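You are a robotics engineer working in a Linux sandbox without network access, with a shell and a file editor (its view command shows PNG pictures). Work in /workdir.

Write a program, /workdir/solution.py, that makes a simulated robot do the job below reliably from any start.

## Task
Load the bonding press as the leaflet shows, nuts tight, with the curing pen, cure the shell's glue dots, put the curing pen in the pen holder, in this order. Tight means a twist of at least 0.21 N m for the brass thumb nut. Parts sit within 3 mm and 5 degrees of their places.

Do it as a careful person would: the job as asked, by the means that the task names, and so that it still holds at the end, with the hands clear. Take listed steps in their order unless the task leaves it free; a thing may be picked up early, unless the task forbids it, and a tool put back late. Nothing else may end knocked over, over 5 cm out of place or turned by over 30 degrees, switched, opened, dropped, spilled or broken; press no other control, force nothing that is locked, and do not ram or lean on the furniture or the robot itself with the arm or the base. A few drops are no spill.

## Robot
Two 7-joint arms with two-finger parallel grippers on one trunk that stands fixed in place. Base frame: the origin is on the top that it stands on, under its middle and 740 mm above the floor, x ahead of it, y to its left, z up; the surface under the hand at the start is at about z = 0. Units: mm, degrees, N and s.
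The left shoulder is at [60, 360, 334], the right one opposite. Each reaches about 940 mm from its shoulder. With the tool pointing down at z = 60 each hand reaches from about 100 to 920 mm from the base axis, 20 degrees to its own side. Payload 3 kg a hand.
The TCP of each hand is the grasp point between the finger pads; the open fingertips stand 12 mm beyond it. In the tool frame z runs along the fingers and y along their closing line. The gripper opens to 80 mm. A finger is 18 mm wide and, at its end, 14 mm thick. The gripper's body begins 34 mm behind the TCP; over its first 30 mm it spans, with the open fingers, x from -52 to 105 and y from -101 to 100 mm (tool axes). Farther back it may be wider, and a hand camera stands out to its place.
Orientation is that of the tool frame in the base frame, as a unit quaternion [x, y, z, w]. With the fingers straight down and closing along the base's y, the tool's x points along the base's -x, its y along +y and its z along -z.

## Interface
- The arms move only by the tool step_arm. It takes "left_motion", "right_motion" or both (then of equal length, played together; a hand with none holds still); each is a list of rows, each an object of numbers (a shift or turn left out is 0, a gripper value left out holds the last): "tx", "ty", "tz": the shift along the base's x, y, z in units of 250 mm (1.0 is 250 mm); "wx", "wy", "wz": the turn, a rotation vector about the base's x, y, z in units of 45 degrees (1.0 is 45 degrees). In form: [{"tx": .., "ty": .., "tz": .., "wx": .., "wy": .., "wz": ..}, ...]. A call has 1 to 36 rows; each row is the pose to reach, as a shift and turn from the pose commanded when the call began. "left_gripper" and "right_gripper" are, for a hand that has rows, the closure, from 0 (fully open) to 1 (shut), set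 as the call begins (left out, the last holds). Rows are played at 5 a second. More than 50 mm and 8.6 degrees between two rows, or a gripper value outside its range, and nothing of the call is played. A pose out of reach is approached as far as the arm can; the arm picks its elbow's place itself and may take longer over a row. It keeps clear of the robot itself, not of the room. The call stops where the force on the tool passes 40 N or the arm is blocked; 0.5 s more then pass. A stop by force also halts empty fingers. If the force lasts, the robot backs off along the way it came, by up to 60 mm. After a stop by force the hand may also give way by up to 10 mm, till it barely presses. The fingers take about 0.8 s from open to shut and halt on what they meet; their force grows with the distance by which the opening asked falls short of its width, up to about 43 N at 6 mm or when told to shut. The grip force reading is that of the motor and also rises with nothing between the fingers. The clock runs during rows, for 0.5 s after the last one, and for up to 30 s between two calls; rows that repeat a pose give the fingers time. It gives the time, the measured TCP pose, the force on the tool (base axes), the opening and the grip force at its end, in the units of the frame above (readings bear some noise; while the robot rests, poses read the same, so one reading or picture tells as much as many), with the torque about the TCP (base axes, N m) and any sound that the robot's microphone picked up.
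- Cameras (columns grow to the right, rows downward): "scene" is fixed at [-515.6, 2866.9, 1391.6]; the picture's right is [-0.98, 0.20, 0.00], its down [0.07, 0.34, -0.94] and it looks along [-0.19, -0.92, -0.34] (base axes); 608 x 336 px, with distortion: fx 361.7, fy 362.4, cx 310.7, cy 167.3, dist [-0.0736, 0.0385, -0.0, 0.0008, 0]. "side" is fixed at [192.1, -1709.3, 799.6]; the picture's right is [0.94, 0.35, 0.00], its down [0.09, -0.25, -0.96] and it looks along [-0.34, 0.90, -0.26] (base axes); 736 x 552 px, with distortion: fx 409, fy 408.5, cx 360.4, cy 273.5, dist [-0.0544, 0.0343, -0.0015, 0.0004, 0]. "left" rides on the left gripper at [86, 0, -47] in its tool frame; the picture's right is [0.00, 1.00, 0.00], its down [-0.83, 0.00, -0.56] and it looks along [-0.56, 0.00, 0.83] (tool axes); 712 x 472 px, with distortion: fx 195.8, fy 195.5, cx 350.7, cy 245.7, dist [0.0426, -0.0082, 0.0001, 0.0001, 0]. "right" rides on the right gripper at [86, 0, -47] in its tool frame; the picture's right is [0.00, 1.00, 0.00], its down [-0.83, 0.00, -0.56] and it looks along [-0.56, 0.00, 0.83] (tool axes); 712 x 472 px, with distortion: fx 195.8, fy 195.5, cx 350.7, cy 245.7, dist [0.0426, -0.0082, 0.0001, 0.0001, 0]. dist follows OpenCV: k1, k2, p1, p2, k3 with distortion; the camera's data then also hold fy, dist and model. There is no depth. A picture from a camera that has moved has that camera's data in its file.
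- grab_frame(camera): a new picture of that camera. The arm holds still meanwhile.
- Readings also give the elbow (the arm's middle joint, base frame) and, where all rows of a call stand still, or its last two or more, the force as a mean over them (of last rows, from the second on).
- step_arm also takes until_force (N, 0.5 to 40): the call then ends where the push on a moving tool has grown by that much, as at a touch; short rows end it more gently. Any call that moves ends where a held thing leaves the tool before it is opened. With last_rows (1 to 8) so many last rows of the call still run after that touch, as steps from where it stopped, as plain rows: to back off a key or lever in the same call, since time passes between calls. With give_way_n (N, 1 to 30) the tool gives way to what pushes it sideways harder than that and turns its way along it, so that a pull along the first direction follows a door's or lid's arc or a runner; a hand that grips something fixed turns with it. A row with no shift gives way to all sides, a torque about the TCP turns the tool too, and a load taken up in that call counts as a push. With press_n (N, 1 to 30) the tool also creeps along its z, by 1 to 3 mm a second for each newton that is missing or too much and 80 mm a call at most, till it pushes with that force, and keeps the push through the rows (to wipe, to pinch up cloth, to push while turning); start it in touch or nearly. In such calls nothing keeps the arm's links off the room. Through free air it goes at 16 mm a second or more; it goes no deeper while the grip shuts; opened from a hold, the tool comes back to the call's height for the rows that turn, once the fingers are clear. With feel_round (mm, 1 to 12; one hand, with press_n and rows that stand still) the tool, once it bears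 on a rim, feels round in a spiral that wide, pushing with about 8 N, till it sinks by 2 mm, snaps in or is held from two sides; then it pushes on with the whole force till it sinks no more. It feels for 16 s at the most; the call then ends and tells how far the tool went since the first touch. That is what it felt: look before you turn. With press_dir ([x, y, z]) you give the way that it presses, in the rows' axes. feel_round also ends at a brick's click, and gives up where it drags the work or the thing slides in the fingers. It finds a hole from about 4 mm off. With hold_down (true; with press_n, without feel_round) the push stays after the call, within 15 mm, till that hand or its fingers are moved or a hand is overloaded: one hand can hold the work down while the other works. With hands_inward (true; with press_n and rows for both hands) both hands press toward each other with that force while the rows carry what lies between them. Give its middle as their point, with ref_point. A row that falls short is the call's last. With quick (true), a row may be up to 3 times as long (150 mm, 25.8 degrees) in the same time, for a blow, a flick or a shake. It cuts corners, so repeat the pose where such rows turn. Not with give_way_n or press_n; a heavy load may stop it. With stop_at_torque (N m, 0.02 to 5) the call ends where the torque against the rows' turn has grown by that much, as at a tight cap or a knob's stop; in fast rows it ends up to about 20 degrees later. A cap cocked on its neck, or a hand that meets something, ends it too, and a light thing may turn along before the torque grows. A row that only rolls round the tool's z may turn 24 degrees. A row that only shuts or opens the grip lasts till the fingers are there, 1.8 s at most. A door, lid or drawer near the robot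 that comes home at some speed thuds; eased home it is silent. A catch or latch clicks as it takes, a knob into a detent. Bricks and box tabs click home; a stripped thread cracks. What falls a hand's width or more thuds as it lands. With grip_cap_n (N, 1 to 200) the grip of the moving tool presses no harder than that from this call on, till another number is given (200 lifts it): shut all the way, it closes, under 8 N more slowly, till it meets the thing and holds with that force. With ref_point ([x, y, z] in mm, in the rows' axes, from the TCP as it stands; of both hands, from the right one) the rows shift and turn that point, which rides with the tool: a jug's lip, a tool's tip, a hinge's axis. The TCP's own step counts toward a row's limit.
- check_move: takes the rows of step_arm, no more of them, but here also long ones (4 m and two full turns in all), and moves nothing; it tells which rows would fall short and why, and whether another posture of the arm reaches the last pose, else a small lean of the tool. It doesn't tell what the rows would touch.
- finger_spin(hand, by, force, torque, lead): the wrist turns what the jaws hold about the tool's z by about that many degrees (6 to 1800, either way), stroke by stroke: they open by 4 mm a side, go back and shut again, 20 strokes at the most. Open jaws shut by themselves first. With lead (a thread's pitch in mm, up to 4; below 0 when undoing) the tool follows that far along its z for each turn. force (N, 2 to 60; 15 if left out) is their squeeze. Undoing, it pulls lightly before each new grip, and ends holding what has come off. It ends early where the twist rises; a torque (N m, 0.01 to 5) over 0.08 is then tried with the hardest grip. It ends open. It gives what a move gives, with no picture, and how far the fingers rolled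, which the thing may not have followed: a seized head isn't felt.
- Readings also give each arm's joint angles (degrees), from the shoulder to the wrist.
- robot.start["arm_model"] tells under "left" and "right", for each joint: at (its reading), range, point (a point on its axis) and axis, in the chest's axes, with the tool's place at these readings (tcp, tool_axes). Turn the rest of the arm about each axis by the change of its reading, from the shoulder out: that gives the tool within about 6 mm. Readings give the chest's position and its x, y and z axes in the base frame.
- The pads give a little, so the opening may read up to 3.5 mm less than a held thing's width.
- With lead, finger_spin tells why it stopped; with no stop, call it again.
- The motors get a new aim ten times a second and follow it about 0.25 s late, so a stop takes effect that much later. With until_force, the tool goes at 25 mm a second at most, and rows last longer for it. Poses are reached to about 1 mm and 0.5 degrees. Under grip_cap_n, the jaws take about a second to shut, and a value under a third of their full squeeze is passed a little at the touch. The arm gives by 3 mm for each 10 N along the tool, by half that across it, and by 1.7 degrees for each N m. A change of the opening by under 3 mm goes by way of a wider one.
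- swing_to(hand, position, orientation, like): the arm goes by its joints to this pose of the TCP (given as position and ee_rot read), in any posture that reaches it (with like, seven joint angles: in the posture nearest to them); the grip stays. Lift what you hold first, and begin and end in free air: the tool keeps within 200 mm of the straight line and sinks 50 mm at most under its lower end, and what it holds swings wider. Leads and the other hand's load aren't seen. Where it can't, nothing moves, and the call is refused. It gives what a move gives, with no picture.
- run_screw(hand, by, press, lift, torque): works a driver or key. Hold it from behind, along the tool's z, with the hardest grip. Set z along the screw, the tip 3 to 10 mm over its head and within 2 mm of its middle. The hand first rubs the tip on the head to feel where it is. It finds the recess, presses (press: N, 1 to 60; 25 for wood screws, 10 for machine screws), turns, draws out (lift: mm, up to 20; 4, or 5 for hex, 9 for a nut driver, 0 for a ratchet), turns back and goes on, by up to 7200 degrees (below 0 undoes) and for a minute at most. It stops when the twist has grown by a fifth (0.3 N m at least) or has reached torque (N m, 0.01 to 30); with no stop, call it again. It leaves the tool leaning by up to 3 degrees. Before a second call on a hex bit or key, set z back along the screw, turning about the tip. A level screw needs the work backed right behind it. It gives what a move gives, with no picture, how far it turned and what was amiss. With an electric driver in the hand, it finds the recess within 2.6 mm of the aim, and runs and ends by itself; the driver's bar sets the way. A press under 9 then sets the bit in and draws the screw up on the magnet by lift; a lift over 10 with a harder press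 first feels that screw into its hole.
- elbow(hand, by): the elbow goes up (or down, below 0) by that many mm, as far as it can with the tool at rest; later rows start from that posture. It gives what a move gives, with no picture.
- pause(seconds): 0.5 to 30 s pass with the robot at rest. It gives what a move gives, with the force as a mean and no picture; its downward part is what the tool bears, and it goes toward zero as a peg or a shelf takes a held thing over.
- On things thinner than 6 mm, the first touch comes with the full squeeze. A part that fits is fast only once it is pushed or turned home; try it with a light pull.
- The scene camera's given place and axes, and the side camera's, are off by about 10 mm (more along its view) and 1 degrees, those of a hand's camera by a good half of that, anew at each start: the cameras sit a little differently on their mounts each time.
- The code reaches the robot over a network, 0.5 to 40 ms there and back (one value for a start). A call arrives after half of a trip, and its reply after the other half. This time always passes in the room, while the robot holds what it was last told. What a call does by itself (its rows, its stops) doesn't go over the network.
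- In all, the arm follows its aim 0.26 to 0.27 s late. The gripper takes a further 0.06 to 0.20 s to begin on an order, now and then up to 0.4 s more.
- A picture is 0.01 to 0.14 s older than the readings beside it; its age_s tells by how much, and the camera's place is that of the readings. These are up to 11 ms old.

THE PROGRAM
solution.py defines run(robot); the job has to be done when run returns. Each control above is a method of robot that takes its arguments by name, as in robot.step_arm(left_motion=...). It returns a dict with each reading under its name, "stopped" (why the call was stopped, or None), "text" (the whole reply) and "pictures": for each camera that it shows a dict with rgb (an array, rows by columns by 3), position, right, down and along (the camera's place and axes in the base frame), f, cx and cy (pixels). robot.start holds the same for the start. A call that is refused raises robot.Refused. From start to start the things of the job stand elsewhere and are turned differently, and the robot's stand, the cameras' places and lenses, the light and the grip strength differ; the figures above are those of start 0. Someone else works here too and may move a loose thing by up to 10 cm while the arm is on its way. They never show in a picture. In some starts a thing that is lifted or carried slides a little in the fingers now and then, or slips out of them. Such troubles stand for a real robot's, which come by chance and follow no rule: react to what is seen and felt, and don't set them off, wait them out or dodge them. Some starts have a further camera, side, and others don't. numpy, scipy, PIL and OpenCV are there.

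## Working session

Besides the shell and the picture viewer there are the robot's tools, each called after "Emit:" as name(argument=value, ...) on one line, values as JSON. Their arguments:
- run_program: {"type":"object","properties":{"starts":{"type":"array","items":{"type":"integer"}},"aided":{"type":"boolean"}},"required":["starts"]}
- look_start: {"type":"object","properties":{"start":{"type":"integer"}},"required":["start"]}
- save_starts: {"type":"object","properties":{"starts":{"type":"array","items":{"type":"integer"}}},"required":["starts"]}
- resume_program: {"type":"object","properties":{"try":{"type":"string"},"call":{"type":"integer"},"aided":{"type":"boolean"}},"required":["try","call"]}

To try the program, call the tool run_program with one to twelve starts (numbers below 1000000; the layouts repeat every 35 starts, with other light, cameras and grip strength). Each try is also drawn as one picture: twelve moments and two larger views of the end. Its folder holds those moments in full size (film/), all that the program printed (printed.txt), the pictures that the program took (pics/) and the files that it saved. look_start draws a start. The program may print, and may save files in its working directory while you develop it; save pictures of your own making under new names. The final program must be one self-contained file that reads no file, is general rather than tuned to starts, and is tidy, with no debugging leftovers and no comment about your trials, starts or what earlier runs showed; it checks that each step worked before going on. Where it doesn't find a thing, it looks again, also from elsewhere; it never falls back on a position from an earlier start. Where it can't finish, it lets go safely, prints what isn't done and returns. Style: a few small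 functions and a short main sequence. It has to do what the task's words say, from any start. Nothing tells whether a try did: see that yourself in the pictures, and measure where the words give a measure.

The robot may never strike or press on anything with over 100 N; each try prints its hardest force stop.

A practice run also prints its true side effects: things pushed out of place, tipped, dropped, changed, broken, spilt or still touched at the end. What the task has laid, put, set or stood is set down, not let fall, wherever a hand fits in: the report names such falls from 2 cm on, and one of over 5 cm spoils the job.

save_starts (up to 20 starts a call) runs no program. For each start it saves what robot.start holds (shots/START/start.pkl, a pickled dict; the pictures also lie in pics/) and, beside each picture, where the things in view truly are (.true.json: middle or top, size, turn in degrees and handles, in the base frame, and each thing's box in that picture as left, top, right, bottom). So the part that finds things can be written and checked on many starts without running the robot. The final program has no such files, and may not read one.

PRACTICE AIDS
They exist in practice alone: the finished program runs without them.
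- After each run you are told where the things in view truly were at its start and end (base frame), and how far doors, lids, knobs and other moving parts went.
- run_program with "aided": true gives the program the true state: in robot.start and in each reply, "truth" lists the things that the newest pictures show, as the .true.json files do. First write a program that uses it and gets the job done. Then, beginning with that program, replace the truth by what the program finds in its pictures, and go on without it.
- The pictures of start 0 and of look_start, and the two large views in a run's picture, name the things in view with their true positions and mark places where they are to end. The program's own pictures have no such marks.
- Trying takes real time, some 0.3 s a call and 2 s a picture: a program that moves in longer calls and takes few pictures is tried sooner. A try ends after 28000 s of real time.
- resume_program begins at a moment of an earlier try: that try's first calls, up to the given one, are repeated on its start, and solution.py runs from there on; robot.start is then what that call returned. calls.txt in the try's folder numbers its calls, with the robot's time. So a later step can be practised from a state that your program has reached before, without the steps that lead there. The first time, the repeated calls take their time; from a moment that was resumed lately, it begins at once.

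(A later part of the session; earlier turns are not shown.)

```bash
cd /workdir && ./lg 045_start71 . 200 | head -120
```

```text
    0 get_bearings
    2  survey [[45 330 20] [18 480 15] [0 330 20] [-14 480 15] [-45 520 15] [-40 330 20]]
   54   -> [#0 #1 #2 #3 #4 #5] 
   97   -> [<leaflet [548.4  43.5   0. ] y-83.4 s0.52 m0.39>] 
   97   -> [<card [ 535.8 -284.8    0. ] y-90.0 s0.61 m0.86>] 
   97   -> [<pen [ 390.  -320.6    0. ] s0.66 m0.66>] 
   97   -> [<plate [ 137.6 -143.4    0. ] y110.9 s0.27 m0.51>] 
   97   -> [<shell [253.3 513.4   0. ] y30.7 s0.76 m0.86>] 
   97   -> [<display [418.7 154.    0. ] y2.7 s0.46 m0.67>] 
   97   -> [<nut [ 408.  -184.5    0. ] s0.62 m0.76> <nut [470.5  -0.8   0. ] s0.66 m0.63>] 
   97   -> [<glass [439.5 350.2  14.5] y99.5 t2.3 s0.51 m0.55>] 
   97   -> [<pin [321.7 179.5   0. ] s0.96 m0.89> <pin [406.8  36.    0. ] s0.96 m0.89> <pin [353.7 214.2   0. ] s0.92 m0.89> <pin [ 335.5 -147.8    0. ] s0.88 m0.89>] 
   97  ->  <press [274.9  49.8   0. ] y90.0>
<leaflet [548.4  43.5   0. ] y-83.4 s0.52 m0.39>
<card [ 535.8 -284.8    0. ] y-90.0 s0.61 m0.86>
<holder [ 390.2 -320.3    0. ] y0.0>
<pen [ 390.2 -320.3    6. ] s0.70 m0.00>
<plate [ 137.6 -143.4    0. ] y110.9 s0.27 m0.51>
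<shell [253.3 513.4   0. ] y30.7 s0.76 m0.86>
<display [418.7 154.    0. ] y2.7 s0.46 m0.67>
<nut [ 408.  -184.5    0. ] s0.62 m0.76>
<nut [470.5  -0.8   0. ] s0.66 m0.63>
<glass [439.5 350.2  14.5] y99.5 t2.3 s0.51 m0.55>
<pin [321.7 179.5   0. ] s0.96 m0.89>
<pin [406.8  36.    0. ] s0.96 m0.89>
<pin [353.7 214.2   0. ] s0.92 m0.89>
<pin [ 335.5 -147.8    0. ] s0.88 m0.89>[array([-4.8,  3.4, -1.3, -0.2,  0.3,  0.2]), array([ 2.6,  4. , -5.6, -0.4,  0.6,  0.1])](np.float64(0.08264857573260542), np.float64(0.0), 13, 14)
   97 load pin
   97  choose <pin [406.8  36.    0. ] s0.96 m0.89> [<pin [238.4  85.8  54. ]>] [  ]
   97   -> [l w30 (406.8,36.0,24.0 y-180 l10)->(311.4,85.8,78.0 y-60 l10)] 
  134    ->  <pin [407.   36.3   0. ] s0.96 m0.89>TRUE[407.0, 36.0, 16.0] y-37.0 t0 z[0.0, 31.0]
  146   ->  width 13.0
  151    ->  #23 w13.0 held [-3.5  0.  23.6] centre [311.8  86.1 108.7] TRUE[312.0, 86.0, 109.0] y83.0 t0 z[93.0, 124.0]
  158   STOP l (311.4,85.6,77.6 y-60 l10) F [0.6, 0.6, 0.7] 8 :  
  158   -> True (311.4,85.6,77.6 y-60 l10) F[0.6, 0.6, 0.7]
  161   -> <pin [310.3  85.3  54. ] s1.00 m0.00> off [-1.1 -0.5  0. ] TRUE[311.0, 86.0, 70.0] y83.0 t0 z[54.0, 85.0]
  161  choose <pin [321.7 179.5   0. ] s0.96 m0.89> [<pin [238.4  85.8  54. ]>] [  ]
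  161   -> [l w30 (321.7,179.5,24.0 y-120 l-10)->(311.4,13.8,78.0 y-120 l-10)] 
  168    ->  <pin [321.  178.9   0. ] s0.96 m0.89>TRUE[322.0, 180.0, 16.0] y-106.0 t0 z[0.0, 31.0]
  183   ->  width 13.1
  185    ->  #26 w13.1 held [ 4.9  0.  25.1] centre [312.2  13.2 107.6] TRUE[313.0, 14.0, 110.0] y-106.0 t0 z[94.0, 125.0]
  192   STOP l (311.3,13.2,78.7 y-120 l-10) F [-0.3, 0.2, 1.6] 9 : the force on the tool passed its limit at 40 N (the readings are from after the stop) 
  192   -> True (311.3,13.2,78.7 y-120 l-10) F[-0.3, 0.2, 1.6]
  193  STOP l (311.3,13.4,77.9 y-120 l-10) F [0.6, 0.2, 0.9] 1 : the force on the tool passed its limit at 40 N (the readings are from after the stop) 
  195   -> <pin [312.4  11.3  54. ] s0.00 m0.00> off [ 1.  -2.5  0. ] TRUE[311.0, 14.0, 127.0] y-107.0 t1 z[111.0, 143.0]
  208   -> <pin [315.7  18.5  54. ] s0.98 m0.00> off [4.3 4.7 0. ] TRUE[313.0, 16.0, 71.0] y-104.0 t15 z[54.0, 89.0]
  208  find_near pin [311.4  13.8  54. ]
  221    -> <pin [240.3  82.   54. ] s0.44 m0.00> off [ 1.9 -3.8  0. ] TRUE[311.0, 86.0, 70.0] y83.0 t0 z[54.0, 85.0]
  221    -> <pin [316.3  17.9  54. ] s0.96 m0.00> off [4.9 4.1 0. ] TRUE[313.0, 16.0, 71.0] y-104.0 t15 z[54.0, 89.0]
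  221    -> <pin [239.9  12.5  54. ] s0.44 m0.00> off [ 1.5 -1.3  0. ] TRUE[313.0, 16.0, 71.0] y-104.0 t15 z[54.0, 89.0]
  233    -> [] 
  233    -> [<pin [260.8 128.7  64. ] s0.26 m0.32> <pin [320.7 129.7  64. ] s0.16 m0.24>] 
  233    -> [] 
  233    -> [] 
  233    -> [] 
  233    -> [<pin [ 185.5 -157.2    0. ] y-166.8 s0.22 m0.48>] 
  233    -> [] 
  233    -> [] 
  233    -> [] 
  233    -> [] 
  233    -> [] 
  233    -> [<pin [263.8 126.9  64. ] s0.20 m0.32>] 
  233    -> [] 
  233    -> [] 
  233    -> [] 
  251    -> [] 
  251    -> [] 
  251    -> [] 
  269    -> [] 
  269    -> [] 
  269    -> [] 
  290    -> [] 
  290    -> [] 
  290    -> [] 
  290  !! load the pin does not sit in its place
  290 load pin
  290  choose <pin [353.7 214.2   0. ] s0.92 m0.89> [<pin [238.4  85.8  54. ]>] [  ]
  290   -> [l w30 (353.7,214.2,24.0 y-80 l10)->(311.4,13.8,78.0 y0 l10)] 
  307    ->  <pin [353.3 214.2   0. ] s0.92 m0.89>TRUE[353.0, 215.0, 16.0] y-32.0 t0 z[0.0, 31.0]
  321   ->  width 13.1
  324    ->  #50 w13.1 held [-5.1  0.  24. ] centre [311.4  13.2 110.7] TRUE[311.0, 13.0, 111.0] y48.0 t0 z[95.0, 126.0]
  326   STOP l (310.7,10.0,101.1 y-0 l10) F [-0.6, -0.6, 5.0] 2 : the force on the tool passed its limit at 47 N (the readings are from after the stop) 
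  327   STOP l (311.0,9.5,101.2 y-0 l10) F [-1.0, -1.4, 4.3] 2 :  
  327    ->  #51 w13.2 held [-5.8  0.  28.3] centre [311.9   9.5  87.8] TRUE[311.0, 9.0, 93.0] y52.0 t6 z[76.0, 109.0]
  344    ->  #52 w13.2 held [-5.8  0.  28.3] centre [312.    9.7  87.2] TRUE[310.0, 10.0, 93.0] y56.0 t13 z[75.0, 110.0]
  344   -> False (311.2,9.6,100.6 y0 l10) F[-5.3, -1.3, 7.3]
  345    ->  #53 w13.2 held [-6.1  0.  29.8] centre [313.8  10.9 102.7] TRUE[312.0, 11.0, 110.0] y56.0 t13 z[92.0, 127.0]
  347   STOP l (310.3,14.1,98.6 y0 l10) F [-0.8, 0.3, 3.4] 2 : the force on the tool passed its limit at 40 N (the readings are from after the stop) 
  348   STOP l (310.2,14.3,98.6 y0 l10) F [-0.5, 0.7, 2.5] 2 :  
  348    ->  #54 w13.3 held [-7.8  0.  39.4] centre [311.   14.3  74. ] TRUE[309.0, 14.0, 96.0] y60.0 t25 z[78.0, 114.0]
  366   -> True (311.5,16.3,96.7 y0 l10) F[-4.0, 1.7, 9.4]
  370   -> <pin [311.4  13.6  54. ] s1.00 m0.00> off [ 0.  -0.2  0. ] TRUE[311.0, 14.0, 70.0] y-75.0 t0 z[54.0, 85.0]
  370  choose <pin [ 335.5 -147.8    0. ] s0.88 m0.89> [<pin [238.4  85.8  54. ]>] [  ]
  370   -> [l w30 (335.5,-147.8,24.0 y-110 l10)->(238.4,13.8,78.0 y-180 l10)] 
  379    ->  <pin [ 334.7 -147.7    0. ] s0.88 m0.89>TRUE[335.0, -148.0, 16.0] y178.0 t0 z[0.0, 31.0]
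  390   ->  width 13.0
  394    ->  #57 w13.0 held [-5.2 -0.  23.8] centre [240.   13.7 109.6] TRUE[240.0, 14.0, 109.0] y108.0 t0 z[94.0, 125.0]
  400   STOP l (240.0,14.0,87.6 y-180 l10) F [0.4, 0.8, 0.1] 5 :  
  400    ->  #58 w13.0 held [-5.2 -0.  23.8] centre [239.   14.   78.8] TRUE[239.0, 14.0, 79.0] y108.0 t0 z[63.0, 94.0]
  407   STOP l (237.7,14.1,78.1 y-179 l10) F [0.7, 0.7, 0.2] 5  sank
  407   -> True (237.7,14.1,78.1 y-179 l10) F[0.7, 0.7, 0.2]
  410   -> <pin [238.1  14.4  54. ] s0.99 m0.00> off [-0.4  0.6  0. ] TRUE[238.0, 14.0, 70.0] y105.0 t0 z[54.0, 85.0]
  410  survey [[60 300 25] [30 400 10] [5 500 5] [-20 270 30] [-30 470 5] [-60 400 15]]
  463   -> [#60 #61 #62 #63 #64 #65] 
  463   -> [] 
  463   -> [<pin [320.9 -11.5  64. ] s0.23 m0.33>] 
  463   -> [] 
  463   -> [] 
  463   -> [] 
  463   -> [] 
  463   -> [<pin [274.  16.  64.] y179.4 s0.86 m3.50> <pin [316.5  89.   64. ] y-114.9 s0.35 m1.54>] 
  463   -> [] 
  463   -> [] 
  463   -> [] 
  463   -> [] 
  463   -> [] 
  463   -> [] 
  463   -> [] 
  463   -> [] 
  496   -> [] 
```

```bash
cd /workdir && sed -n '/^  168/,/^  208/p' runs/045_start71/log.txt | cut -c1-220; grep -n "" runs/045_start71/calls.txt | sed -n 110,150p | cut -c1-260; ./lg 045_start71 . 200 | sed -n 120,220p | grep -v -- '-> \[\] '
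```

```text
  168   recheck <pin [321.7 179.5   0. ] s0.96 m0.89> #25
  168    ->  <pin [321.  178.9   0. ] s0.96 m0.89>TRUE[322.0, 180.0, 16.0] y-106.0 t0 z[0.0, 31.0]
  183   ->  width 13.1
  185  lower left <pin [311.4  13.8  54. ]>
  185   check_hold left
  185    ->  #26 w13.1 held [ 4.9  0.  25.1] centre [312.2  13.2 107.6] TRUE[313.0, 14.0, 110.0] y-106.0 t0 z[94.0, 125.0]
  192   STOP l (311.3,13.2,78.7 y-120 l-10) F [-0.3, 0.2, 1.6] 9 : the force on the tool passed its limit at 40 N (the readings are from after the stop) 
  192   -> True (311.3,13.2,78.7 y-120 l-10) F[-0.3, 0.2, 1.6]
  193  STOP l (311.3,13.4,77.9 y-120 l-10) F [0.6, 0.2, 0.9] 1 : the force on the tool passed its limit at 40 N (the readings are from after the stop) 
  195  measure_at <pin [311.4  13.8  54. ]> [#27]
  195   -> <pin [312.4  11.3  54. ] s0.00 m0.00> off [ 1.  -2.5  0. ] TRUE[311.0, 14.0, 127.0] y-107.0 t1 z[111.0, 143.0]
  208  measure_at <pin [311.4  13.8  54. ]> [#28 #29 #30]
110:110 186.1 s step_arm
111:111 187.0 s step_arm
112:112 187.9 s step_arm
113:113 188.8 s step_arm
114:114 189.8 s step_arm
115:115 192.1 s step_arm
116:116 192.7 s step_arm
117:117 193.8 s step_arm
118:118 194.7 s step_arm
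119:119 194.7 s grab_frame
120:120 194.8 s check_move
121:121 194.8 s check_move
122:122 198.6 s step_arm
123:123 198.6 s grab_frame
124:124 198.7 s check_move
125:125 200.9 s step_arm
126:126 200.9 s grab_frame
127:127 201.0 s check_move
128:128 201.0 s check_move
129:129 201.1 s check_move
130:130 201.1 s check_move
131:131 201.1 s check_move
132:132 205.9 s step_arm
133:133 207.6 s step_arm
134:134 207.6 s grab_frame
135:135 207.8 s check_move
136:136 213.6 s step_arm
137:137 213.6 s grab_frame
138:138 213.7 s check_move
139:139 216.7 s step_arm
140:140 216.7 s grab_frame
141:141 216.8 s check_move
142:142 221.4 s step_arm
143:143 221.4 s grab_frame
144:144 221.7 s check_move
145:145 224.8 s step_arm
146:146 224.8 s grab_frame
147:147 224.9 s check_move
148:148 227.9 s step_arm
149:149 227.9 s grab_frame
150:150 228.1 s check_move
  496   -> [<pin [274.9  16.1  64. ] y180.0 s0.64 m3.38>] 
  496  choose <pin [274.9  16.1  64. ] y180.0 s0.64 m3.38> [<pin [238.4  85.8  54. ]>] [ ]
  496  bring_out <pin [274.9  16.1  64. ] y180.0 s0.64 m3.38>
  496   move_aside <pin [274.9  16.1  64. ] y180.0 s0.64 m3.38> fallen pin [     ]
  496    choose <pin [274.9  16.1  64. ] y180.0 s0.64 m3.38> [] [     ]
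  496    -> False 
  496   -> False 
  496  bring_out <nut [470.5  -0.8   0. ] s0.66 m0.63>
  496   move_aside <nut [470.5  -0.8   0. ] s0.66 m0.63> thumb nut [  ]
  496    choose <nut [470.5  -0.8   0. ] s0.66 m0.63> [<nut [370.  239.8   0. ]>] [  ]
  496     -> [r w46 (470.5,-0.8,16.0 y40 l0)->(370.0,239.8,16.0 y120 l-0)] 
  529      ->  <nut [470.4  -1.7   0. ] s0.66 m0.63>TRUE[471.0, -1.0, 7.0] y-20.0 t0 z[0.0, 14.0]
  542     ->  width 27.0
  546      ->  #79 w27.0 held [-0.3 -0.  16.7] centre [369.7 242.   44. ] TRUE[369.0, 243.0, 44.0] y60.0 t0 z[37.0, 51.0]
  552     STOP r (370.5,239.3,16.7 y120 l-0) F [0.0, 1.6, 0.2] 6 :  
  552     -> True (370.5,239.3,16.7 y120 l-0) F[0.0, 1.6, 0.2]
  556    -> True 
  556   -> True 
  556  choose <pin [274.9  16.1  64. ] y180.0 s0.64 m3.38> [<pin [238.4  85.8  54. ]>] [ ]
  556  bring_out <pin [274.9  16.1  64. ] y180.0 s0.64 m3.38>
  556   move_aside <pin [274.9  16.1  64. ] y180.0 s0.64 m3.38> fallen pin [     ]
  556    choose <pin [274.9  16.1  64. ] y180.0 s0.64 m3.38> [] [     ]
  556    -> False 
  556   -> False 
  556  bring_out <display [418.7 154.    0. ] y2.7 s0.46 m0.67>
  556   move_aside <display [418.7 154.    0. ] y2.7 s0.46 m0.67> display [     ]
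  556    choose <display [418.7 154.    0. ] y2.7 s0.46 m0.67> [<display [ 440.  -460.2    0. ] y30.0>] [     ]
  556     -> [r w44 (418.7,154.0,16.0 y-177 l0)->(440.0,-460.2,16.0 y30 l-0)] 
  589      ->  <display [419.7 154.5   0. ] y2.2 s0.46 m0.67>TRUE[419.0, 154.0, 5.0] y2.0 t0 z[0.0, 9.0]
  602     ->  width 24.6
  608      ->  #81 w24.6 held [-0.2  0.  16. ] centre [ 439.2 -460.5   39.8] TRUE[440.0, -460.0, 40.0] y-151.0 t0 z[35.0, 45.0]
  615     STOP r (440.4,-460.3,15.9 y30 l0) F [-0.3, -1.9, 1.0] 5 :  
  615     -> True (440.4,-460.3,15.9 y30 l0) F[-0.3, -1.9, 1.0]
  619    -> True 
  619   -> True 
  619  choose <pin [274.9  16.1  64. ] y180.0 s0.64 m3.38> [<pin [238.4  85.8  54. ]>] [ ]
  619  bring_out <pin [274.9  16.1  64. ] y180.0 s0.64 m3.38>
  619   move_aside <pin [274.9  16.1  64. ] y180.0 s0.64 m3.38> fallen pin [     ]
  619    choose <pin [274.9  16.1  64. ] y180.0 s0.64 m3.38> [] [     ]
  619    -> False 
  619   -> False 
  619  bring_out <plate [ 137.6 -143.4    0. ] y110.9 s0.27 m0.51>
  619   move_aside <plate [ 137.6 -143.4    0. ] y110.9 s0.27 m0.51> pressure plate [ ]
  619    choose <plate [ 137.6 -143.4    0. ] y110.9 s0.27 m0.51> [<plate [ 260.  -180.2    0. ] y90.0>] [ ]
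  654     -> [l w52 (137.6,-143.4,38.0 y-129 l0)->(260.0,-180.2,38.0 y-120 l-0)] 
  666      ->  <plate [ 136.7 -143.4    0. ] y110.6 s0.27 m0.51>TRUE[137.0, -143.0, 23.0] y-69.0 t0 z[0.0, 45.0]
  678     ->  width 31.7
  680      ->  #83 w31.7 held [ 0.5  0.  37.8] centre [ 261.1 -180.4   72.5] TRUE[261.0, -180.0, 73.0] y-60.0 t0 z[50.0, 96.0]
  686     STOP l (259.4,-179.5,46.9 y-120 l-0) F [-1.2, 0.5, 1.1] 2 :  
  686      ->  #84 w31.5 held [ 0.6  0.  45.9] centre [ 259.6 -179.2   23.5] TRUE[260.0, -179.0, 23.0] y-60.0 t0 z[0.0, 45.0]
  686     -> True (259.4,-179.5,46.9 y-120 l-0) F[-1.2, 0.5, 1.1]
  689    -> True 
  689   -> True 
  689  choose <pin [274.9  16.1  64. ] y180.0 s0.64 m3.38> [<pin [238.4  85.8  54. ]>] [ ]
  689  bring_out <pin [274.9  16.1  64. ] y180.0 s0.64 m3.38>
  689   move_aside <pin [274.9  16.1  64. ] y180.0 s0.64 m3.38> fallen pin [     ]
  689    choose <pin [274.9  16.1  64. ] y180.0 s0.64 m3.38> [] [     ]
  689    -> False 
  689   -> False 
  689  bring_out <plate [ 260.  -180.2    0. ] y120.0>
  689   move_aside <plate [ 260.  -180.2    0. ] y120.0> pressure plate [ ]
  689    choose <plate [ 260.  -180.2    0. ] y120.0> [<plate [440.  -70.2   0. ] y120.0>] [ ]
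  689     -> [l w52 (260.0,-180.2,38.0 y-100 l0)->(440.0,-70.2,38.0 y-100 l-0)] 
  721      ->  <plate [ 259.4 -179.5    0. ] y120.7>TRUE[260.0, -179.0, 23.0] y-59.0 t0 z[0.0, 45.0]
  736     ->  width 31.6
  739      ->  #86 w31.6 held [-0.5 -0.  38.1] centre [440.9 -70.2  71. ] TRUE[441.0, -70.0, 71.0] y-60.0 t0 z[48.0, 94.0]
  746     STOP l (439.9,-69.4,38.0 y-101 l-0) F [-0.1, -0.3, -2.2] 6 :  
  746     -> True (439.9,-69.4,38.0 y-101 l-0) F[-0.1, -0.3, -2.2]
  750    -> True 
  750   -> True 
  750  choose <pin [274.9  16.1  64. ] y180.0 s0.64 m3.38> [<pin [238.4  85.8  54. ]>] [ ]
  750  bring_out <pin [274.9  16.1  64. ] y180.0 s0.64 m3.38>
  750   move_aside <pin [274.9  16.1  64. ] y180.0 s0.64 m3.38> fallen pin [     ]
  750    choose <pin [274.9  16.1  64. ] y180.0 s0.64 m3.38> [] [     ]
  750    -> False 
  750   -> False 
  750  bring_out <plate [440.  -70.2   0. ] y120.0>
  750   move_aside <plate [440.  -70.2   0. ] y120.0> pressure plate [ ]
  750    choose <plate [440.  -70.2   0. ] y120.0> [<plate [450.  589.8   0. ] y0.0>] [ ]
  750     -> [l w52 (440.0,-70.2,38.0 y-80 l0)->(450.0,589.8,38.0 y-20 l-0)] 
  782      ->  <plate [439.6 -70.1   0. ] y120.1>TRUE[440.0, -70.0, 23.0] y-60.0 t0 z[0.0, 45.0]
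  793     ->  width 31.7
  799      ->  #88 w31.7 held [ 0.6 -0.  38. ] centre [452.7 588.4  71.4] TRUE[452.0, 588.0, 71.0] y0.0 t0 z[48.0, 95.0]
  807     STOP l (450.2,589.0,37.9 y-20 l-1) F [0.0, -0.3, -2.4] 5 :  
  807     -> True (450.2,589.0,37.9 y-20 l-1) F[0.0, -0.3, -2.4]
  810    -> True 
  810   -> True 
  810  choose <pin [274.9  16.1  64. ] y180.0 s0.64 m3.38> [<pin [238.4  85.8  54. ]>] [ ]
  810  bring_out <pin [274.9  16.1  64. ] y180.0 s0.64 m3.38>
  810   move_aside <pin [274.9  16.1  64. ] y180.0 s0.64 m3.38> fallen pin [     ]
  810    choose <pin [274.9  16.1  64. ] y180.0 s0.64 m3.38> [] [     ]
  810    -> False 
  810   -> False 
  810  !! load no hand can get at the pin
  814 END 1620
```

```bash
cd /workdir && for r in runs/045_*; do echo $r; grep -B3 -A3 "passed its limit" $r/log.txt | cut -c1-170 | head -50; done 2>&1 | grep -v "^--" | head -150
```

```text
runs/045_start70
  200   STOP r (311.9,86.7,86.3 y-0 l10) F [-1.2, -0.2, 0.4] 5 :  
  200   check_hold right
  200    ->  #27 w13.5 held [-3.7  0.  23.6] centre [311.4  86.7  77.9] TRUE[312.0, 87.0, 78.0] y-165.0 t0 z[63.0, 94.0]
  202   STOP r (311.6,86.4,77.9 y-0 l10) F [0.0, 0.0, 0.0] 5 : the force on the tool passed its limit at 40 N (the readings are from after the stop) 
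  202   -> True (311.6,86.4,77.9 y-0 l10) F[0.0, 0.0, 0.0]
  205  measure_at <pin [311.4  86.4  54. ]> [#28]
  205   -> <pin [311.4  86.2  54. ] s1.00 m0.00> off [ 0.  -0.1  0. ] TRUE[312.0, 86.0, 70.0] y-165.0 t0 z[54.0, 85.0]
runs/045_start71
  185  lower left <pin [311.4  13.8  54. ]>
  185   check_hold left
  185    ->  #26 w13.1 held [ 4.9  0.  25.1] centre [312.2  13.2 107.6] TRUE[313.0, 14.0, 110.0] y-106.0 t0 z[94.0, 125.0]
  192   STOP l (311.3,13.2,78.7 y-120 l-10) F [-0.3, 0.2, 1.6] 9 : the force on the tool passed its limit at 40 N (the readings are from after the stop) 
  192   -> True (311.3,13.2,78.7 y-120 l-10) F[-0.3, 0.2, 1.6]
  193  STOP l (311.3,13.4,77.9 y-120 l-10) F [0.6, 0.2, 0.9] 1 : the force on the tool passed its limit at 40 N (the readings are from after the stop) 
  195  measure_at <pin [311.4  13.8  54. ]> [#27]
  195   -> <pin [312.4  11.3  54. ] s0.00 m0.00> off [ 1.  -2.5  0. ] TRUE[311.0, 14.0, 127.0] y-107.0 t1 z[111.0, 143.0]
  208  measure_at <pin [311.4  13.8  54. ]> [#28 #29 #30]
  324  lower left <pin [311.4  13.8  54. ]>
  324   check_hold left
  324    ->  #50 w13.1 held [-5.1  0.  24. ] centre [311.4  13.2 110.7] TRUE[311.0, 13.0, 111.0] y48.0 t0 z[95.0, 126.0]
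  326   STOP l (310.7,10.0,101.1 y-0 l10) F [-0.6, -0.6, 5.0] 2 : the force on the tool passed its limit at 47 N (the readings are from after the stop) 
  327   STOP l (311.0,9.5,101.2 y-0 l10) F [-1.0, -1.4, 4.3] 2 :  
  327   check_hold left
  327    ->  #51 w13.2 held [-5.8  0.  28.3] centre [311.9   9.5  87.8] TRUE[311.0, 9.0, 93.0] y52.0 t6 z[76.0, 109.0]
  345  lower left <pin [311.4  13.8  54. ]>
  345   check_hold left
  345    ->  #53 w13.2 held [-6.1  0.  29.8] centre [313.8  10.9 102.7] TRUE[312.0, 11.0, 110.0] y56.0 t13 z[92.0, 127.0]
  347   STOP l (310.3,14.1,98.6 y0 l10) F [-0.8, 0.3, 3.4] 2 : the force on the tool passed its limit at 40 N (the readings are from after the stop) 
  348   STOP l (310.2,14.3,98.6 y0 l10) F [-0.5, 0.7, 2.5] 2 :  
  348   check_hold left
  348    ->  #54 w13.3 held [-7.8  0.  39.4] centre [311.   14.3  74. ] TRUE[309.0, 14.0, 96.0] y60.0 t25 z[78.0, 114.0]
runs/045_start72
  233  lower right <pin [311.6 -85.7  54. ]>
  233   check_hold right
  233    ->  #29 w13.3 held [-8.  -0.  22.8] centre [312.8 -85.5 109.4] TRUE[313.0, -85.0, 110.0] y158.0 t0 z[94.0, 125.0]
  240   STOP r (311.8,-85.5,78.7 y60 l20) F [0.5, -0.1, 0.3] 8 : the force on the tool passed its limit at 40 N (the readings are from after the stop) 
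  240   -> True (311.8,-85.5,78.7 y60 l20) F[0.5, -0.1, 0.3]
  243  measure_at <pin [311.6 -85.7  54. ]> [#30]
  243   -> <pin [311.  -86.3  54. ] s0.87 m0.00> off [-0.6 -0.6  0. ] TRUE[312.0, -86.0, 70.0] y159.0 t0 z[54.0, 85.0]
runs/045_start73
runs/045_start75
   94  take [l w30 (327.1,156.4,24.0 y60 l30)->(238.6,85.7,78.0 y-120 l30)]
  127   recheck <pin [327.1 156.4   0. ] s0.78 m0.89> #22
  127    ->  <pin [326.1 156.6   0. ] s0.78 m0.89>TRUE[326.0, 157.0, 16.0] y-51.0 t0 z[0.0, 31.0]
  139   STOP l (327.8,161.4,58.6 y60 l30) F [0.3, 0.7, 0.6] 5 : the force on the tool passed its limit at 40 N (the readings are from after the stop) 
  139   ->  width 13.3
  146  lower left <pin [238.6  85.7  54. ]>
  146   check_hold left
  153   STOP l (238.8,84.9,81.9 y-120 l30) F [-0.1, 1.2, -0.2] 6 :  
  153   check_hold left
  153    ->  #24 w13.3 held [-10.8  -0.   20. ] centre [239.1  85.5  74.7] TRUE[239.0, 85.0, 73.0] y129.0 t0 z[58.0, 89.0]
  154   STOP l (238.4,84.8,79.1 y-120 l30) F [-0.3, 0.7, -0.1] 3 : the force on the tool passed its limit at 40 N (the readings are from after the stop) 
  154   -> True (238.4,84.8,79.1 y-120 l30) F[-0.3, 0.7, -0.1]
  157  measure_at <pin [238.6  85.7  54. ]> [#25]
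  157   -> <pin [237.6  87.   54. ] s0.81 m0.00> off [-1.   1.2  0. ] TRUE[239.0, 86.0, 70.0] y129.0 t0 z[54.0, 85.0]
runs/045_start76
  399    recheck <glass [442.9 353.2  12.2] y93.3 t10.1 s0.46 m0.50> #45
  399     ->  <glass [442.6 353.7  12.2] y92.9 t10.1 s0.46 m0.50>TRUE[442.0, 353.0, 15.0] y-87.0 t11 z[3.0, 27.0]
  405    STOP l (427.9,345.1,31.4 y3 l10) F [-0.1, 0.6, 0.1] 9 :  
  407    STOP l (413.0,337.2,24.5 y3 l10) F [-1.3, -0.3, 1.7] 10 : the force on the tool passed its limit at 40 N (the readings are from after the stop) 
  408    -> True 
  408   find_near glass [382.  318.7  12.2]
  418    search glass [#46 #47 #48] 2 0.60
runs/045_start77
runs/045_start78
  358   STOP l (238.6,64.7,86.2 y180 l10) F [-0.3, -0.9, 0.6] 5 :  
  358   check_hold left
  358    ->  #35 w12.8 held [-4.1  0.  23.3] centre [238.6  64.7  78. ] TRUE[238.0, 65.0, 78.0] y116.0 t0 z[63.0, 94.0]
  360   STOP l (238.7,64.0,77.8 y180 l10) F [-0.1, -0.8, 0.3] 5 : the force on the tool passed its limit at 40 N (the readings are from after the stop) 
  360   -> True (238.7,64.0,77.8 y180 l10) F[-0.1, -0.8, 0.3]
  363  measure_at <pin [238.6  64.1  54. ]> [#36]
  363   -> <pin [238.1  63.4  54. ] s1.00 m0.00> off [-0.5 -0.6  0. ] TRUE[238.0, 64.0, 70.0] y116.0 t0 z[54.0, 85.0]
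runs/045_start79
  149   STOP l (311.4,13.7,85.1 y-120 l-10) F [-0.7, -0.5, -1.2] 5 :  
  149   check_hold left
  149    ->  #24 w13.2 held [ 4.3 -0.  23.2] centre [311.5  13.8  77. ] TRUE[312.0, 14.0, 77.0] y-36.0 t0 z[62.0, 93.0]
  154   STOP l (310.9,13.3,77.7 y-119 l-10) F [-0.1, 0.2, -0.2] 5 : the force on the tool passed its limit at 40 N (the readings are from after the stop) 
  154   -> True (310.9,13.3,77.7 y-119 l-10) F[-0.1, 0.2, -0.2]
  158  measure_at <pin [311.6  13.3  54. ]> [#25]
  158   -> <pin [311.1  13.1  54. ] s0.99 m0.00> off [-0.5 -0.2  0. ] TRUE[311.0, 14.0, 70.0] y-36.0 t0 z[54.0, 85.0]
  228   STOP l (240.1,13.0,86.2 y-180 l10) F [-1.6, 0.3, -0.1] 4 :  
  228   check_hold left
  228    ->  #32 w13.3 held [-4.4  0.  23.1] centre [239.9  13.   78.2] TRUE[240.0, 13.0, 79.0] y-66.0 t0 z[63.0, 94.0]
  231   STOP l (239.1,13.7,77.8 y180 l10) F [0.4, 0.2, -0.3] 5 : the force on the tool passed its limit at 40 N (the readings are from after the stop) 
  231   -> True (239.1,13.7,77.8 y180 l10) F[0.4, 0.2, -0.3]
  234  measure_at <pin [238.6  13.3  54. ]> [#33]
  234   -> <pin [239.1  13.7  54. ] s1.00 m0.00> off [0.5 0.4 0. ] TRUE[239.0, 14.0, 70.0] y-66.0 t0 z[54.0, 85.0]
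  264  lower left <pin [238.6  85.3  54. ]>
  264   check_hold left
  264    ->  #35 w13.1 held [-4.5  0.  22.8] centre [236.5  84.8 108.6] TRUE[237.0, 85.0, 109.0] y45.0 t1 z[93.0, 124.0]
  270   STOP l (238.7,85.8,77.8 y-120 l10) F [0.0, -0.1, -0.4] 8 : the force on the tool passed its limit at 40 N (the readings are from after the stop) 
  270   -> True (238.7,85.8,77.8 y-120 l10) F[0.0, -0.1, -0.4]
  274  measure_at <pin [238.6  85.3  54. ]> [#36]
  274   -> <pin [238.8  85.5  54. ] s0.97 m0.00> off [0.2 0.1 0. ] TRUE[239.0, 86.0, 70.0] y45.0 t0 z[54.0, 85.0]
runs/045_start91
  348   STOP r (189.1,136.4,85.5 y-180 l10) F [-0.6, -1.6, 2.6] 5 :  
  348   check_hold right
  348    ->  #68 w13.2 held [-3.9 -0.  23.3] centre [189.2 136.4  77.4] TRUE[189.0, 137.0, 78.0] y35.0 t0 z[62.0, 93.0]
  365   STOP r (188.3,135.6,77.6 y-178 l9) F [-0.1, -0.8, 0.4] 5 : the force on the tool passed its limit at 40 N (the readings are from after the stop) 
  365   -> True (188.3,135.6,77.6 y-178 l9) F[-0.1, -0.8, 0.4]
  368  measure_at <pin [188.4 136.1  54. ]> [#69]
  368   -> <pin [188.1 135.3  54. ] s1.00 m0.00> off [-0.2 -0.8  0. ] TRUE[188.0, 136.0, 70.0] y38.0 t0 z[54.0, 85.0]
```

```bash
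cd /workdir && ./lg 045_start77 . 200 | grep -v -- '-> \[\] ' | head -150
```

```text
    0 get_bearings
    2  survey [[45 330 20] [18 480 15] [0 330 20] [-14 480 15] [-45 520 15] [-40 330 20]]
   52   -> [#0 #1 #2 #3 #4 #5] 
   99  !! get_bearings the press's pin holes are not in sight
   99 get_bearings
  101  survey [[45 330 20] [18 480 15] [0 330 20] [-14 480 15] [-45 520 15] [-40 330 20]]
  161   -> [#22 #23 #24 #25 #26 #27] 
  203   -> [<leaflet [528.7 -27.4   0. ] y-92.5 s0.56 m0.42>] 
  203   -> [<card [ 534.9 -385.2    0. ] y-90.0 s0.75 m1.08>] 
  203   -> [<pen [ 389.2 -420.1    0. ] s0.68 m0.63>] 
  203   -> [<plate [ 263.9 -362.1    0. ] y92.6 s0.54 m0.55>] 
  203   -> [<shell [343.6 145.9   0. ] y66.9 s0.74 m0.80>] 
  203   -> [<display [583.1 236.6   0. ] y82.0 s0.47 m0.61>] 
  203   -> [<nut [ 406.2 -203.9    0. ] s0.81 m0.78> <nut [ 376.4 -259.     0. ] s0.83 m0.75>] 
  203   -> [<glass [442.2 268.9  13.6] y94.1 t13.4 s0.50 m0.56>] 
  203   -> [<pin [364.2  59.8   0. ] s0.97 m0.89> <pin [341.6 336.9   0. ] s0.95 m0.89> <pin [213.4 102.1   0. ] s0.90 m0.89> <pin [340.6 -53.1   0. ] s0.75 m0.86>] 
  203  ->  <press [274.6 -50.1   0. ] y90.0>
<leaflet [528.7 -27.4   0. ] y-92.5 s0.56 m0.42>
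<card [ 534.9 -385.2    0. ] y-90.0 s0.75 m1.08>
<holder [ 389.2 -420.1    0. ] y0.0>
<pen [ 389.2 -420.1    6. ] s0.78 m0.00>
<plate [ 263.9 -362.1    0. ] y92.6 s0.54 m0.55>
<shell [343.6 145.9   0. ] y66.9 s0.74 m0.80>
<display [583.1 236.6   0. ] y82.0 s0.47 m0.61>
<nut [ 406.2 -203.9    0. ] s0.81 m0.78>
<nut [ 376.4 -259.     0. ] s0.83 m0.75>
<glass [442.2 268.9  13.6] y94.1 t13.4 s0.50 m0.56>
<pin [364.2  59.8   0. ] s0.97 m0.89>
<pin [341.6 336.9   0. ] s0.95 m0.89>
<pin [213.4 102.1   0. ] s0.90 m0.89>
<pin [340.6 -53.1   0. ] s0.75 m0.86>[array([-4.4,  1.1, -3.8,  0.5,  0.3, -0. ]), array([ 1.1,  4.2, 15.1, -0.4, -0.6,  0.6])](np.float64(0.07563026313456872), np.float64(0.0), 15, 15)
  203 load pin
  203  choose <pin [340.6 -53.1   0. ] s0.75 m0.86> [<pin [238.1 -14.1  54. ]>] [  ]
  203   -> [l w21 (346.6,-53.1,24.0 y0 l20)->(235.1,-19.3,78.0 y-120 l20)] 
  227    find_near pin [340.6 -53.1   0. ]
  238      -> <pin [241.8 -15.2  54. ] s0.37 m0.00> off [ 3.8 -1.1  0. ] TRUE[341.0, -52.0, 16.0] y-95.0 t0 z[0.0, 31.0]
  238      -> <pin [305.3 -15.1  54. ] s0.43 m0.00> off [-5.8 -0.9  0. ] TRUE[341.0, -52.0, 16.0] y-95.0 t0 z[0.0, 31.0]
  238      -> <pin [310.3 -81.1  54. ] s0.49 m0.00> off [-0.8  5.1  0. ] TRUE[341.0, -52.0, 16.0] y-95.0 t0 z[0.0, 31.0]
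  238      -> <pin [240.9 -83.5  54. ] s0.48 m0.00> off [2.8 2.6 0. ] TRUE[341.0, -52.0, 16.0] y-95.0 t0 z[0.0, 31.0]
  248      -> [<pin [341.4 -51.5   0. ] s0.78 m0.28>] 
  248      -> [<pin [315.6  42.3  64. ] s0.25 m0.36> <pin [234.6  25.8  64. ] s0.16 m0.33>] 
  248      -> [<pin [343.1 -53.    0. ] s0.43 m0.28>] 
  314    !! recheck the pin is not where it was
  314   !! take the pin is not where it was
  314  !! load the pin is not where it was
  314 load pin
  314  choose <pin [364.2  59.8   0. ] s0.97 m0.89> [<pin [238.1 -14.1  54. ]>] [  ]
  314   -> [r w30 (364.2,59.8,24.0 y80 l10)->(238.1,-14.1,78.0 y-180 l10)] 
  335    ->  <pin [364.1  60.1   0. ] s0.97 m0.89>TRUE[365.0, 60.0, 16.0] y-136.0 t0 z[0.0, 31.0]
  348   ->  width 13.0
  352    ->  #64 w13.0 held [-3.9  0.  23.9] centre [241.1 -16.1 110.9] TRUE[241.0, -16.0, 111.0] y-35.0 t1 z[96.0, 127.0]
  358   STOP r (235.9,-14.8,88.0 y-180 l10) F [0.2, 0.5, 0.9] 4 :  
  358    ->  #65 w13.0 held [-3.9  0.  23.9] centre [236.1 -14.8  79.3] TRUE[236.0, -15.0, 80.0] y-35.0 t1 z[64.0, 95.0]
  363   STOP r (238.0,-14.2,78.0 y-180 l10) F [0.5, -0.6, 0.9] 5  sank
  363   -> True (238.0,-14.2,78.0 y-180 l10) F[0.5, -0.6, 0.9]
  366   -> <pin [238.1 -14.7  54. ] s1.00 m0.00> off [ 0.  -0.6  0. ] TRUE[238.0, -14.0, 70.0] y-35.0 t0 z[54.0, 85.0]
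  366  choose <pin [213.4 102.1   0. ] s0.90 m0.89> [<pin [311.1 -14.1  54. ]>] [  ]
  366   -> [r w30 (213.4,102.1,24.0 y150 l10)->(311.1,-14.1,78.0 y0 l10)] 
  376    ->  <pin [213.6 102.1   0. ] s0.90 m0.89>TRUE[213.0, 102.0, 16.0] y-23.0 t0 z[0.0, 31.0]
  390   ->  width 12.9
  396    ->  #68 w12.9 held [-4.9 -0.  26.9] centre [310.5 -14.9 105. ] TRUE[311.0, -15.0, 105.0] y-169.0 t0 z[89.0, 120.0]
  402   STOP r (310.5,-13.7,89.3 y1 l10) F [0.0, -0.4, 0.7] 5 :  
  402    ->  #69 w12.9 held [-4.9 -0.  26.9] centre [310.6 -13.6  77.5] TRUE[311.0, -14.0, 77.0] y-169.0 t0 z[62.0, 93.0]
  409   STOP r (312.3,-15.0,81.4 y1 l10) F [0.0, -0.6, 0.7] 5  sank
  409   -> True (312.3,-15.0,81.4 y1 l10) F[0.0, -0.6, 0.7]
  412   -> <pin [311.3 -14.5  54. ] s1.00 m0.00> off [ 0.2 -0.4  0. ] TRUE[312.0, -14.0, 70.0] y-168.0 t0 z[54.0, 85.0]
  412  choose <pin [341.6 336.9   0. ] s0.95 m0.89> [<pin [311.1 -86.1  54. ]>] [  ]
  412   -> [r w30 (341.6,336.9,24.0 y160 l10)->(311.1,-86.1,78.0 y60 l10)] 
  426    ->  <pin [342.1 336.6   0. ] s0.95 m0.89>TRUE[342.0, 337.0, 16.0] y157.0 t0 z[0.0, 31.0]
  439   ->  width 12.6
  443    ->  #72 w12.6 held [-4.2  0.  24.2] centre [313.1 -84.7 111.7] TRUE[313.0, -85.0, 112.0] y56.0 t0 z[96.0, 128.0]
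  450   STOP r (310.9,-85.9,86.5 y60 l10) F [-0.3, 0.3, 0.5] 5 :  
  450    ->  #73 w12.6 held [-4.2  0.  24.2] centre [310.9 -85.9  77.4] TRUE[311.0, -86.0, 78.0] y56.0 t0 z[62.0, 93.0]
  456   STOP r (312.1,-86.6,78.5 y60 l10) F [-1.2, 0.4, -0.7] 5  sank
  456   -> True (312.1,-86.6,78.5 y60 l10) F[-1.2, 0.4, -0.7]
  459   -> <pin [310.9 -86.8  54. ] s0.98 m0.00> off [-0.1 -0.6  0. ] TRUE[312.0, -86.0, 70.0] y55.0 t0 z[54.0, 85.0]
  459  survey [[60 300 25] [30 400 10] [5 500 5] [-20 270 30] [-30 470 5] [-60 400 15]]
  514   -> [#75 #76 #77 #78 #79 #80] 
  514   -> [<pin [341.9 -52.2   0. ] s0.61 m0.82>] 
  514   -> [<pin [321.3  15.4  64. ] s0.26 m0.31>] 
  514   -> [<pin [316.1 -15.4  64. ] y-116.9 s0.39 m1.85> <pin [ 279.4 -125.    64. ] y-176.0 s0.26 m2.15>] 
  514   -> [<pin [343.1 -53.5   0. ] s0.54 m0.82>] 
  547   -> [<pin [331.2 -54.5   0. ] y15.4 s0.36 m0.65>] 
  547  choose <pin [331.2 -54.5   0. ] y15.4 s0.36 m0.65> [<pin [238.1 -86.1  54. ]>] [ ]
  547  bring_out <pin [331.2 -54.5   0. ] y15.4 s0.36 m0.65>
  547   move_aside <pin [331.2 -54.5   0. ] y15.4 s0.36 m0.65> fallen pin [     ]
  547    choose <pin [331.2 -54.5   0. ] y15.4 s0.36 m0.65> [] [     ]
  547    -> False 
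  547   slide <pin [331.2 -54.5   0. ] y15.4 s0.36 m0.65> [38.6 10.4  0. ]
  547    -> False 
  547   slide <pin [331.2 -54.5   0. ] y15.4 s0.36 m0.65> [34.6 20.   0. ]
  547    -> False 
  547   slide <pin [331.2 -54.5   0. ] y15.4 s0.36 m0.65> [ 34.6 -20.    0. ]
  547    -> False 
  547   slide <pin [331.2 -54.5   0. ] y15.4 s0.36 m0.65> [ 38.6 -10.4   0. ]
  547    -> False 
  547   slide <pin [331.2 -54.5   0. ] y15.4 s0.36 m0.65> [40.  0.  0.]
  547    -> False 
  547   slide <pin [331.2 -54.5   0. ] y15.4 s0.36 m0.65> [35.  60.6  0. ]
  547    -> False 
  547   slide <pin [331.2 -54.5   0. ] y15.4 s0.36 m0.65> [ 35.  -60.6   0. ]
  547    -> False 
  547   slide <pin [331.2 -54.5   0. ] y15.4 s0.36 m0.65> [ 25.9 -96.6   0. ]
  547    -> False 
  547   slide <pin [331.2 -54.5   0. ] y15.4 s0.36 m0.65> [25.9 96.6  0. ]
  547    -> False 
  547   slide <pin [331.2 -54.5   0. ] y15.4 s0.36 m0.65> [ 49.5 -49.5   0. ]
  547    -> False 
  547   slide <pin [331.2 -54.5   0. ] y15.4 s0.36 m0.65> [49.5 49.5  0. ]
  547    -> False 
  547   slide <pin [331.2 -54.5   0. ] y15.4 s0.36 m0.65> [70.7 70.7  0. ]
  547    -> False 
  547   slide <pin [331.2 -54.5   0. ] y15.4 s0.36 m0.65> [ 70.7 -70.7   0. ]
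  547    -> False 
  547   slide <pin [331.2 -54.5   0. ] y15.4 s0.36 m0.65> [91.9 91.9  0. ]
  547    -> False 
  547   slide <pin [331.2 -54.5   0. ] y15.4 s0.36 m0.65> [ 91.9 -91.9   0. ]
  547    -> False 
  547   slide <pin [331.2 -54.5   0. ] y15.4 s0.36 m0.65> [ 113.1 -113.1    0. ]
  547    -> False 
  547   slide <pin [331.2 -54.5   0. ] y15.4 s0.36 m0.65> [  -0. -220.    0.]
  547    -> False 
  606   slide <pin [331.2 -54.5   0. ] y15.4 s0.36 m0.65> [  -0. -130.    0.]
  606    -> False 
  606   slide <pin [331.2 -54.5   0. ] y15.4 s0.36 m0.65> [  -0. -160.    0.]
  606    -> False 
  606   slide <pin [331.2 -54.5   0. ] y15.4 s0.36 m0.65> [  -0. -190.    0.]
  606    -> False 
  606   -> False 
  606  bring_out <nut [ 406.2 -203.9    0. ] s0.81 m0.78>
  606   move_aside <nut [ 406.2 -203.9    0. ] s0.81 m0.78> thumb nut [  ]
  606    choose <nut [ 406.2 -203.9    0. ] s0.81 m0.78> [<nut [ 460.  -530.1    0. ]>] [  ]
  606     -> [r w46 (406.2,-203.9,16.0 y90 l0)->(460.0,-530.1,16.0 y0 l-0)] 
  639      ->  <nut [ 406.4 -204.1    0. ] s0.81 m0.78>TRUE[407.0, -204.0, 7.0] y117.0 t0 z[0.0, 14.0]
  653     ->  width 27.3
  657      ->  #94 w27.3 held [ 0.6  0.  15.5] centre [ 460.8 -531.1   41.1] TRUE[461.0, -531.0, 41.0] y27.0 t0 z[34.0, 49.0]
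  664     STOP r (461.0,-529.9,15.4 y-0 l-0) F [-0.6, -0.1, 0.8] 6 :  
  664     -> True (461.0,-529.9,15.4 y-0 l-0) F[-0.6, -0.1, 0.8]
  667    -> True 
  667   -> True 
  667  choose <pin [331.2 -54.5   0. ] y15.4 s0.36 m0.65> [<pin [238.1 -86.1  54. ]>] [ ]
  667  bring_out <pin [331.2 -54.5   0. ] y15.4 s0.36 m0.65>
  667   move_aside <pin [331.2 -54.5   0. ] y15.4 s0.36 m0.65> fallen pin [     ]
  667    choose <pin [331.2 -54.5   0. ] y15.4 s0.36 m0.65> [] [     ]
  667    -> False 
  667   slide <pin [331.2 -54.5   0. ] y15.4 s0.36 m0.65> [38.6 10.4  0. ]
  667    -> False 
  667   slide <pin [331.2 -54.5   0. ] y15.4 s0.36 m0.65> [34.6 20.   0. ]
  667    -> False 
  667   slide <pin [331.2 -54.5   0. ] y15.4 s0.36 m0.65> [ 34.6 -20.    0. ]
```

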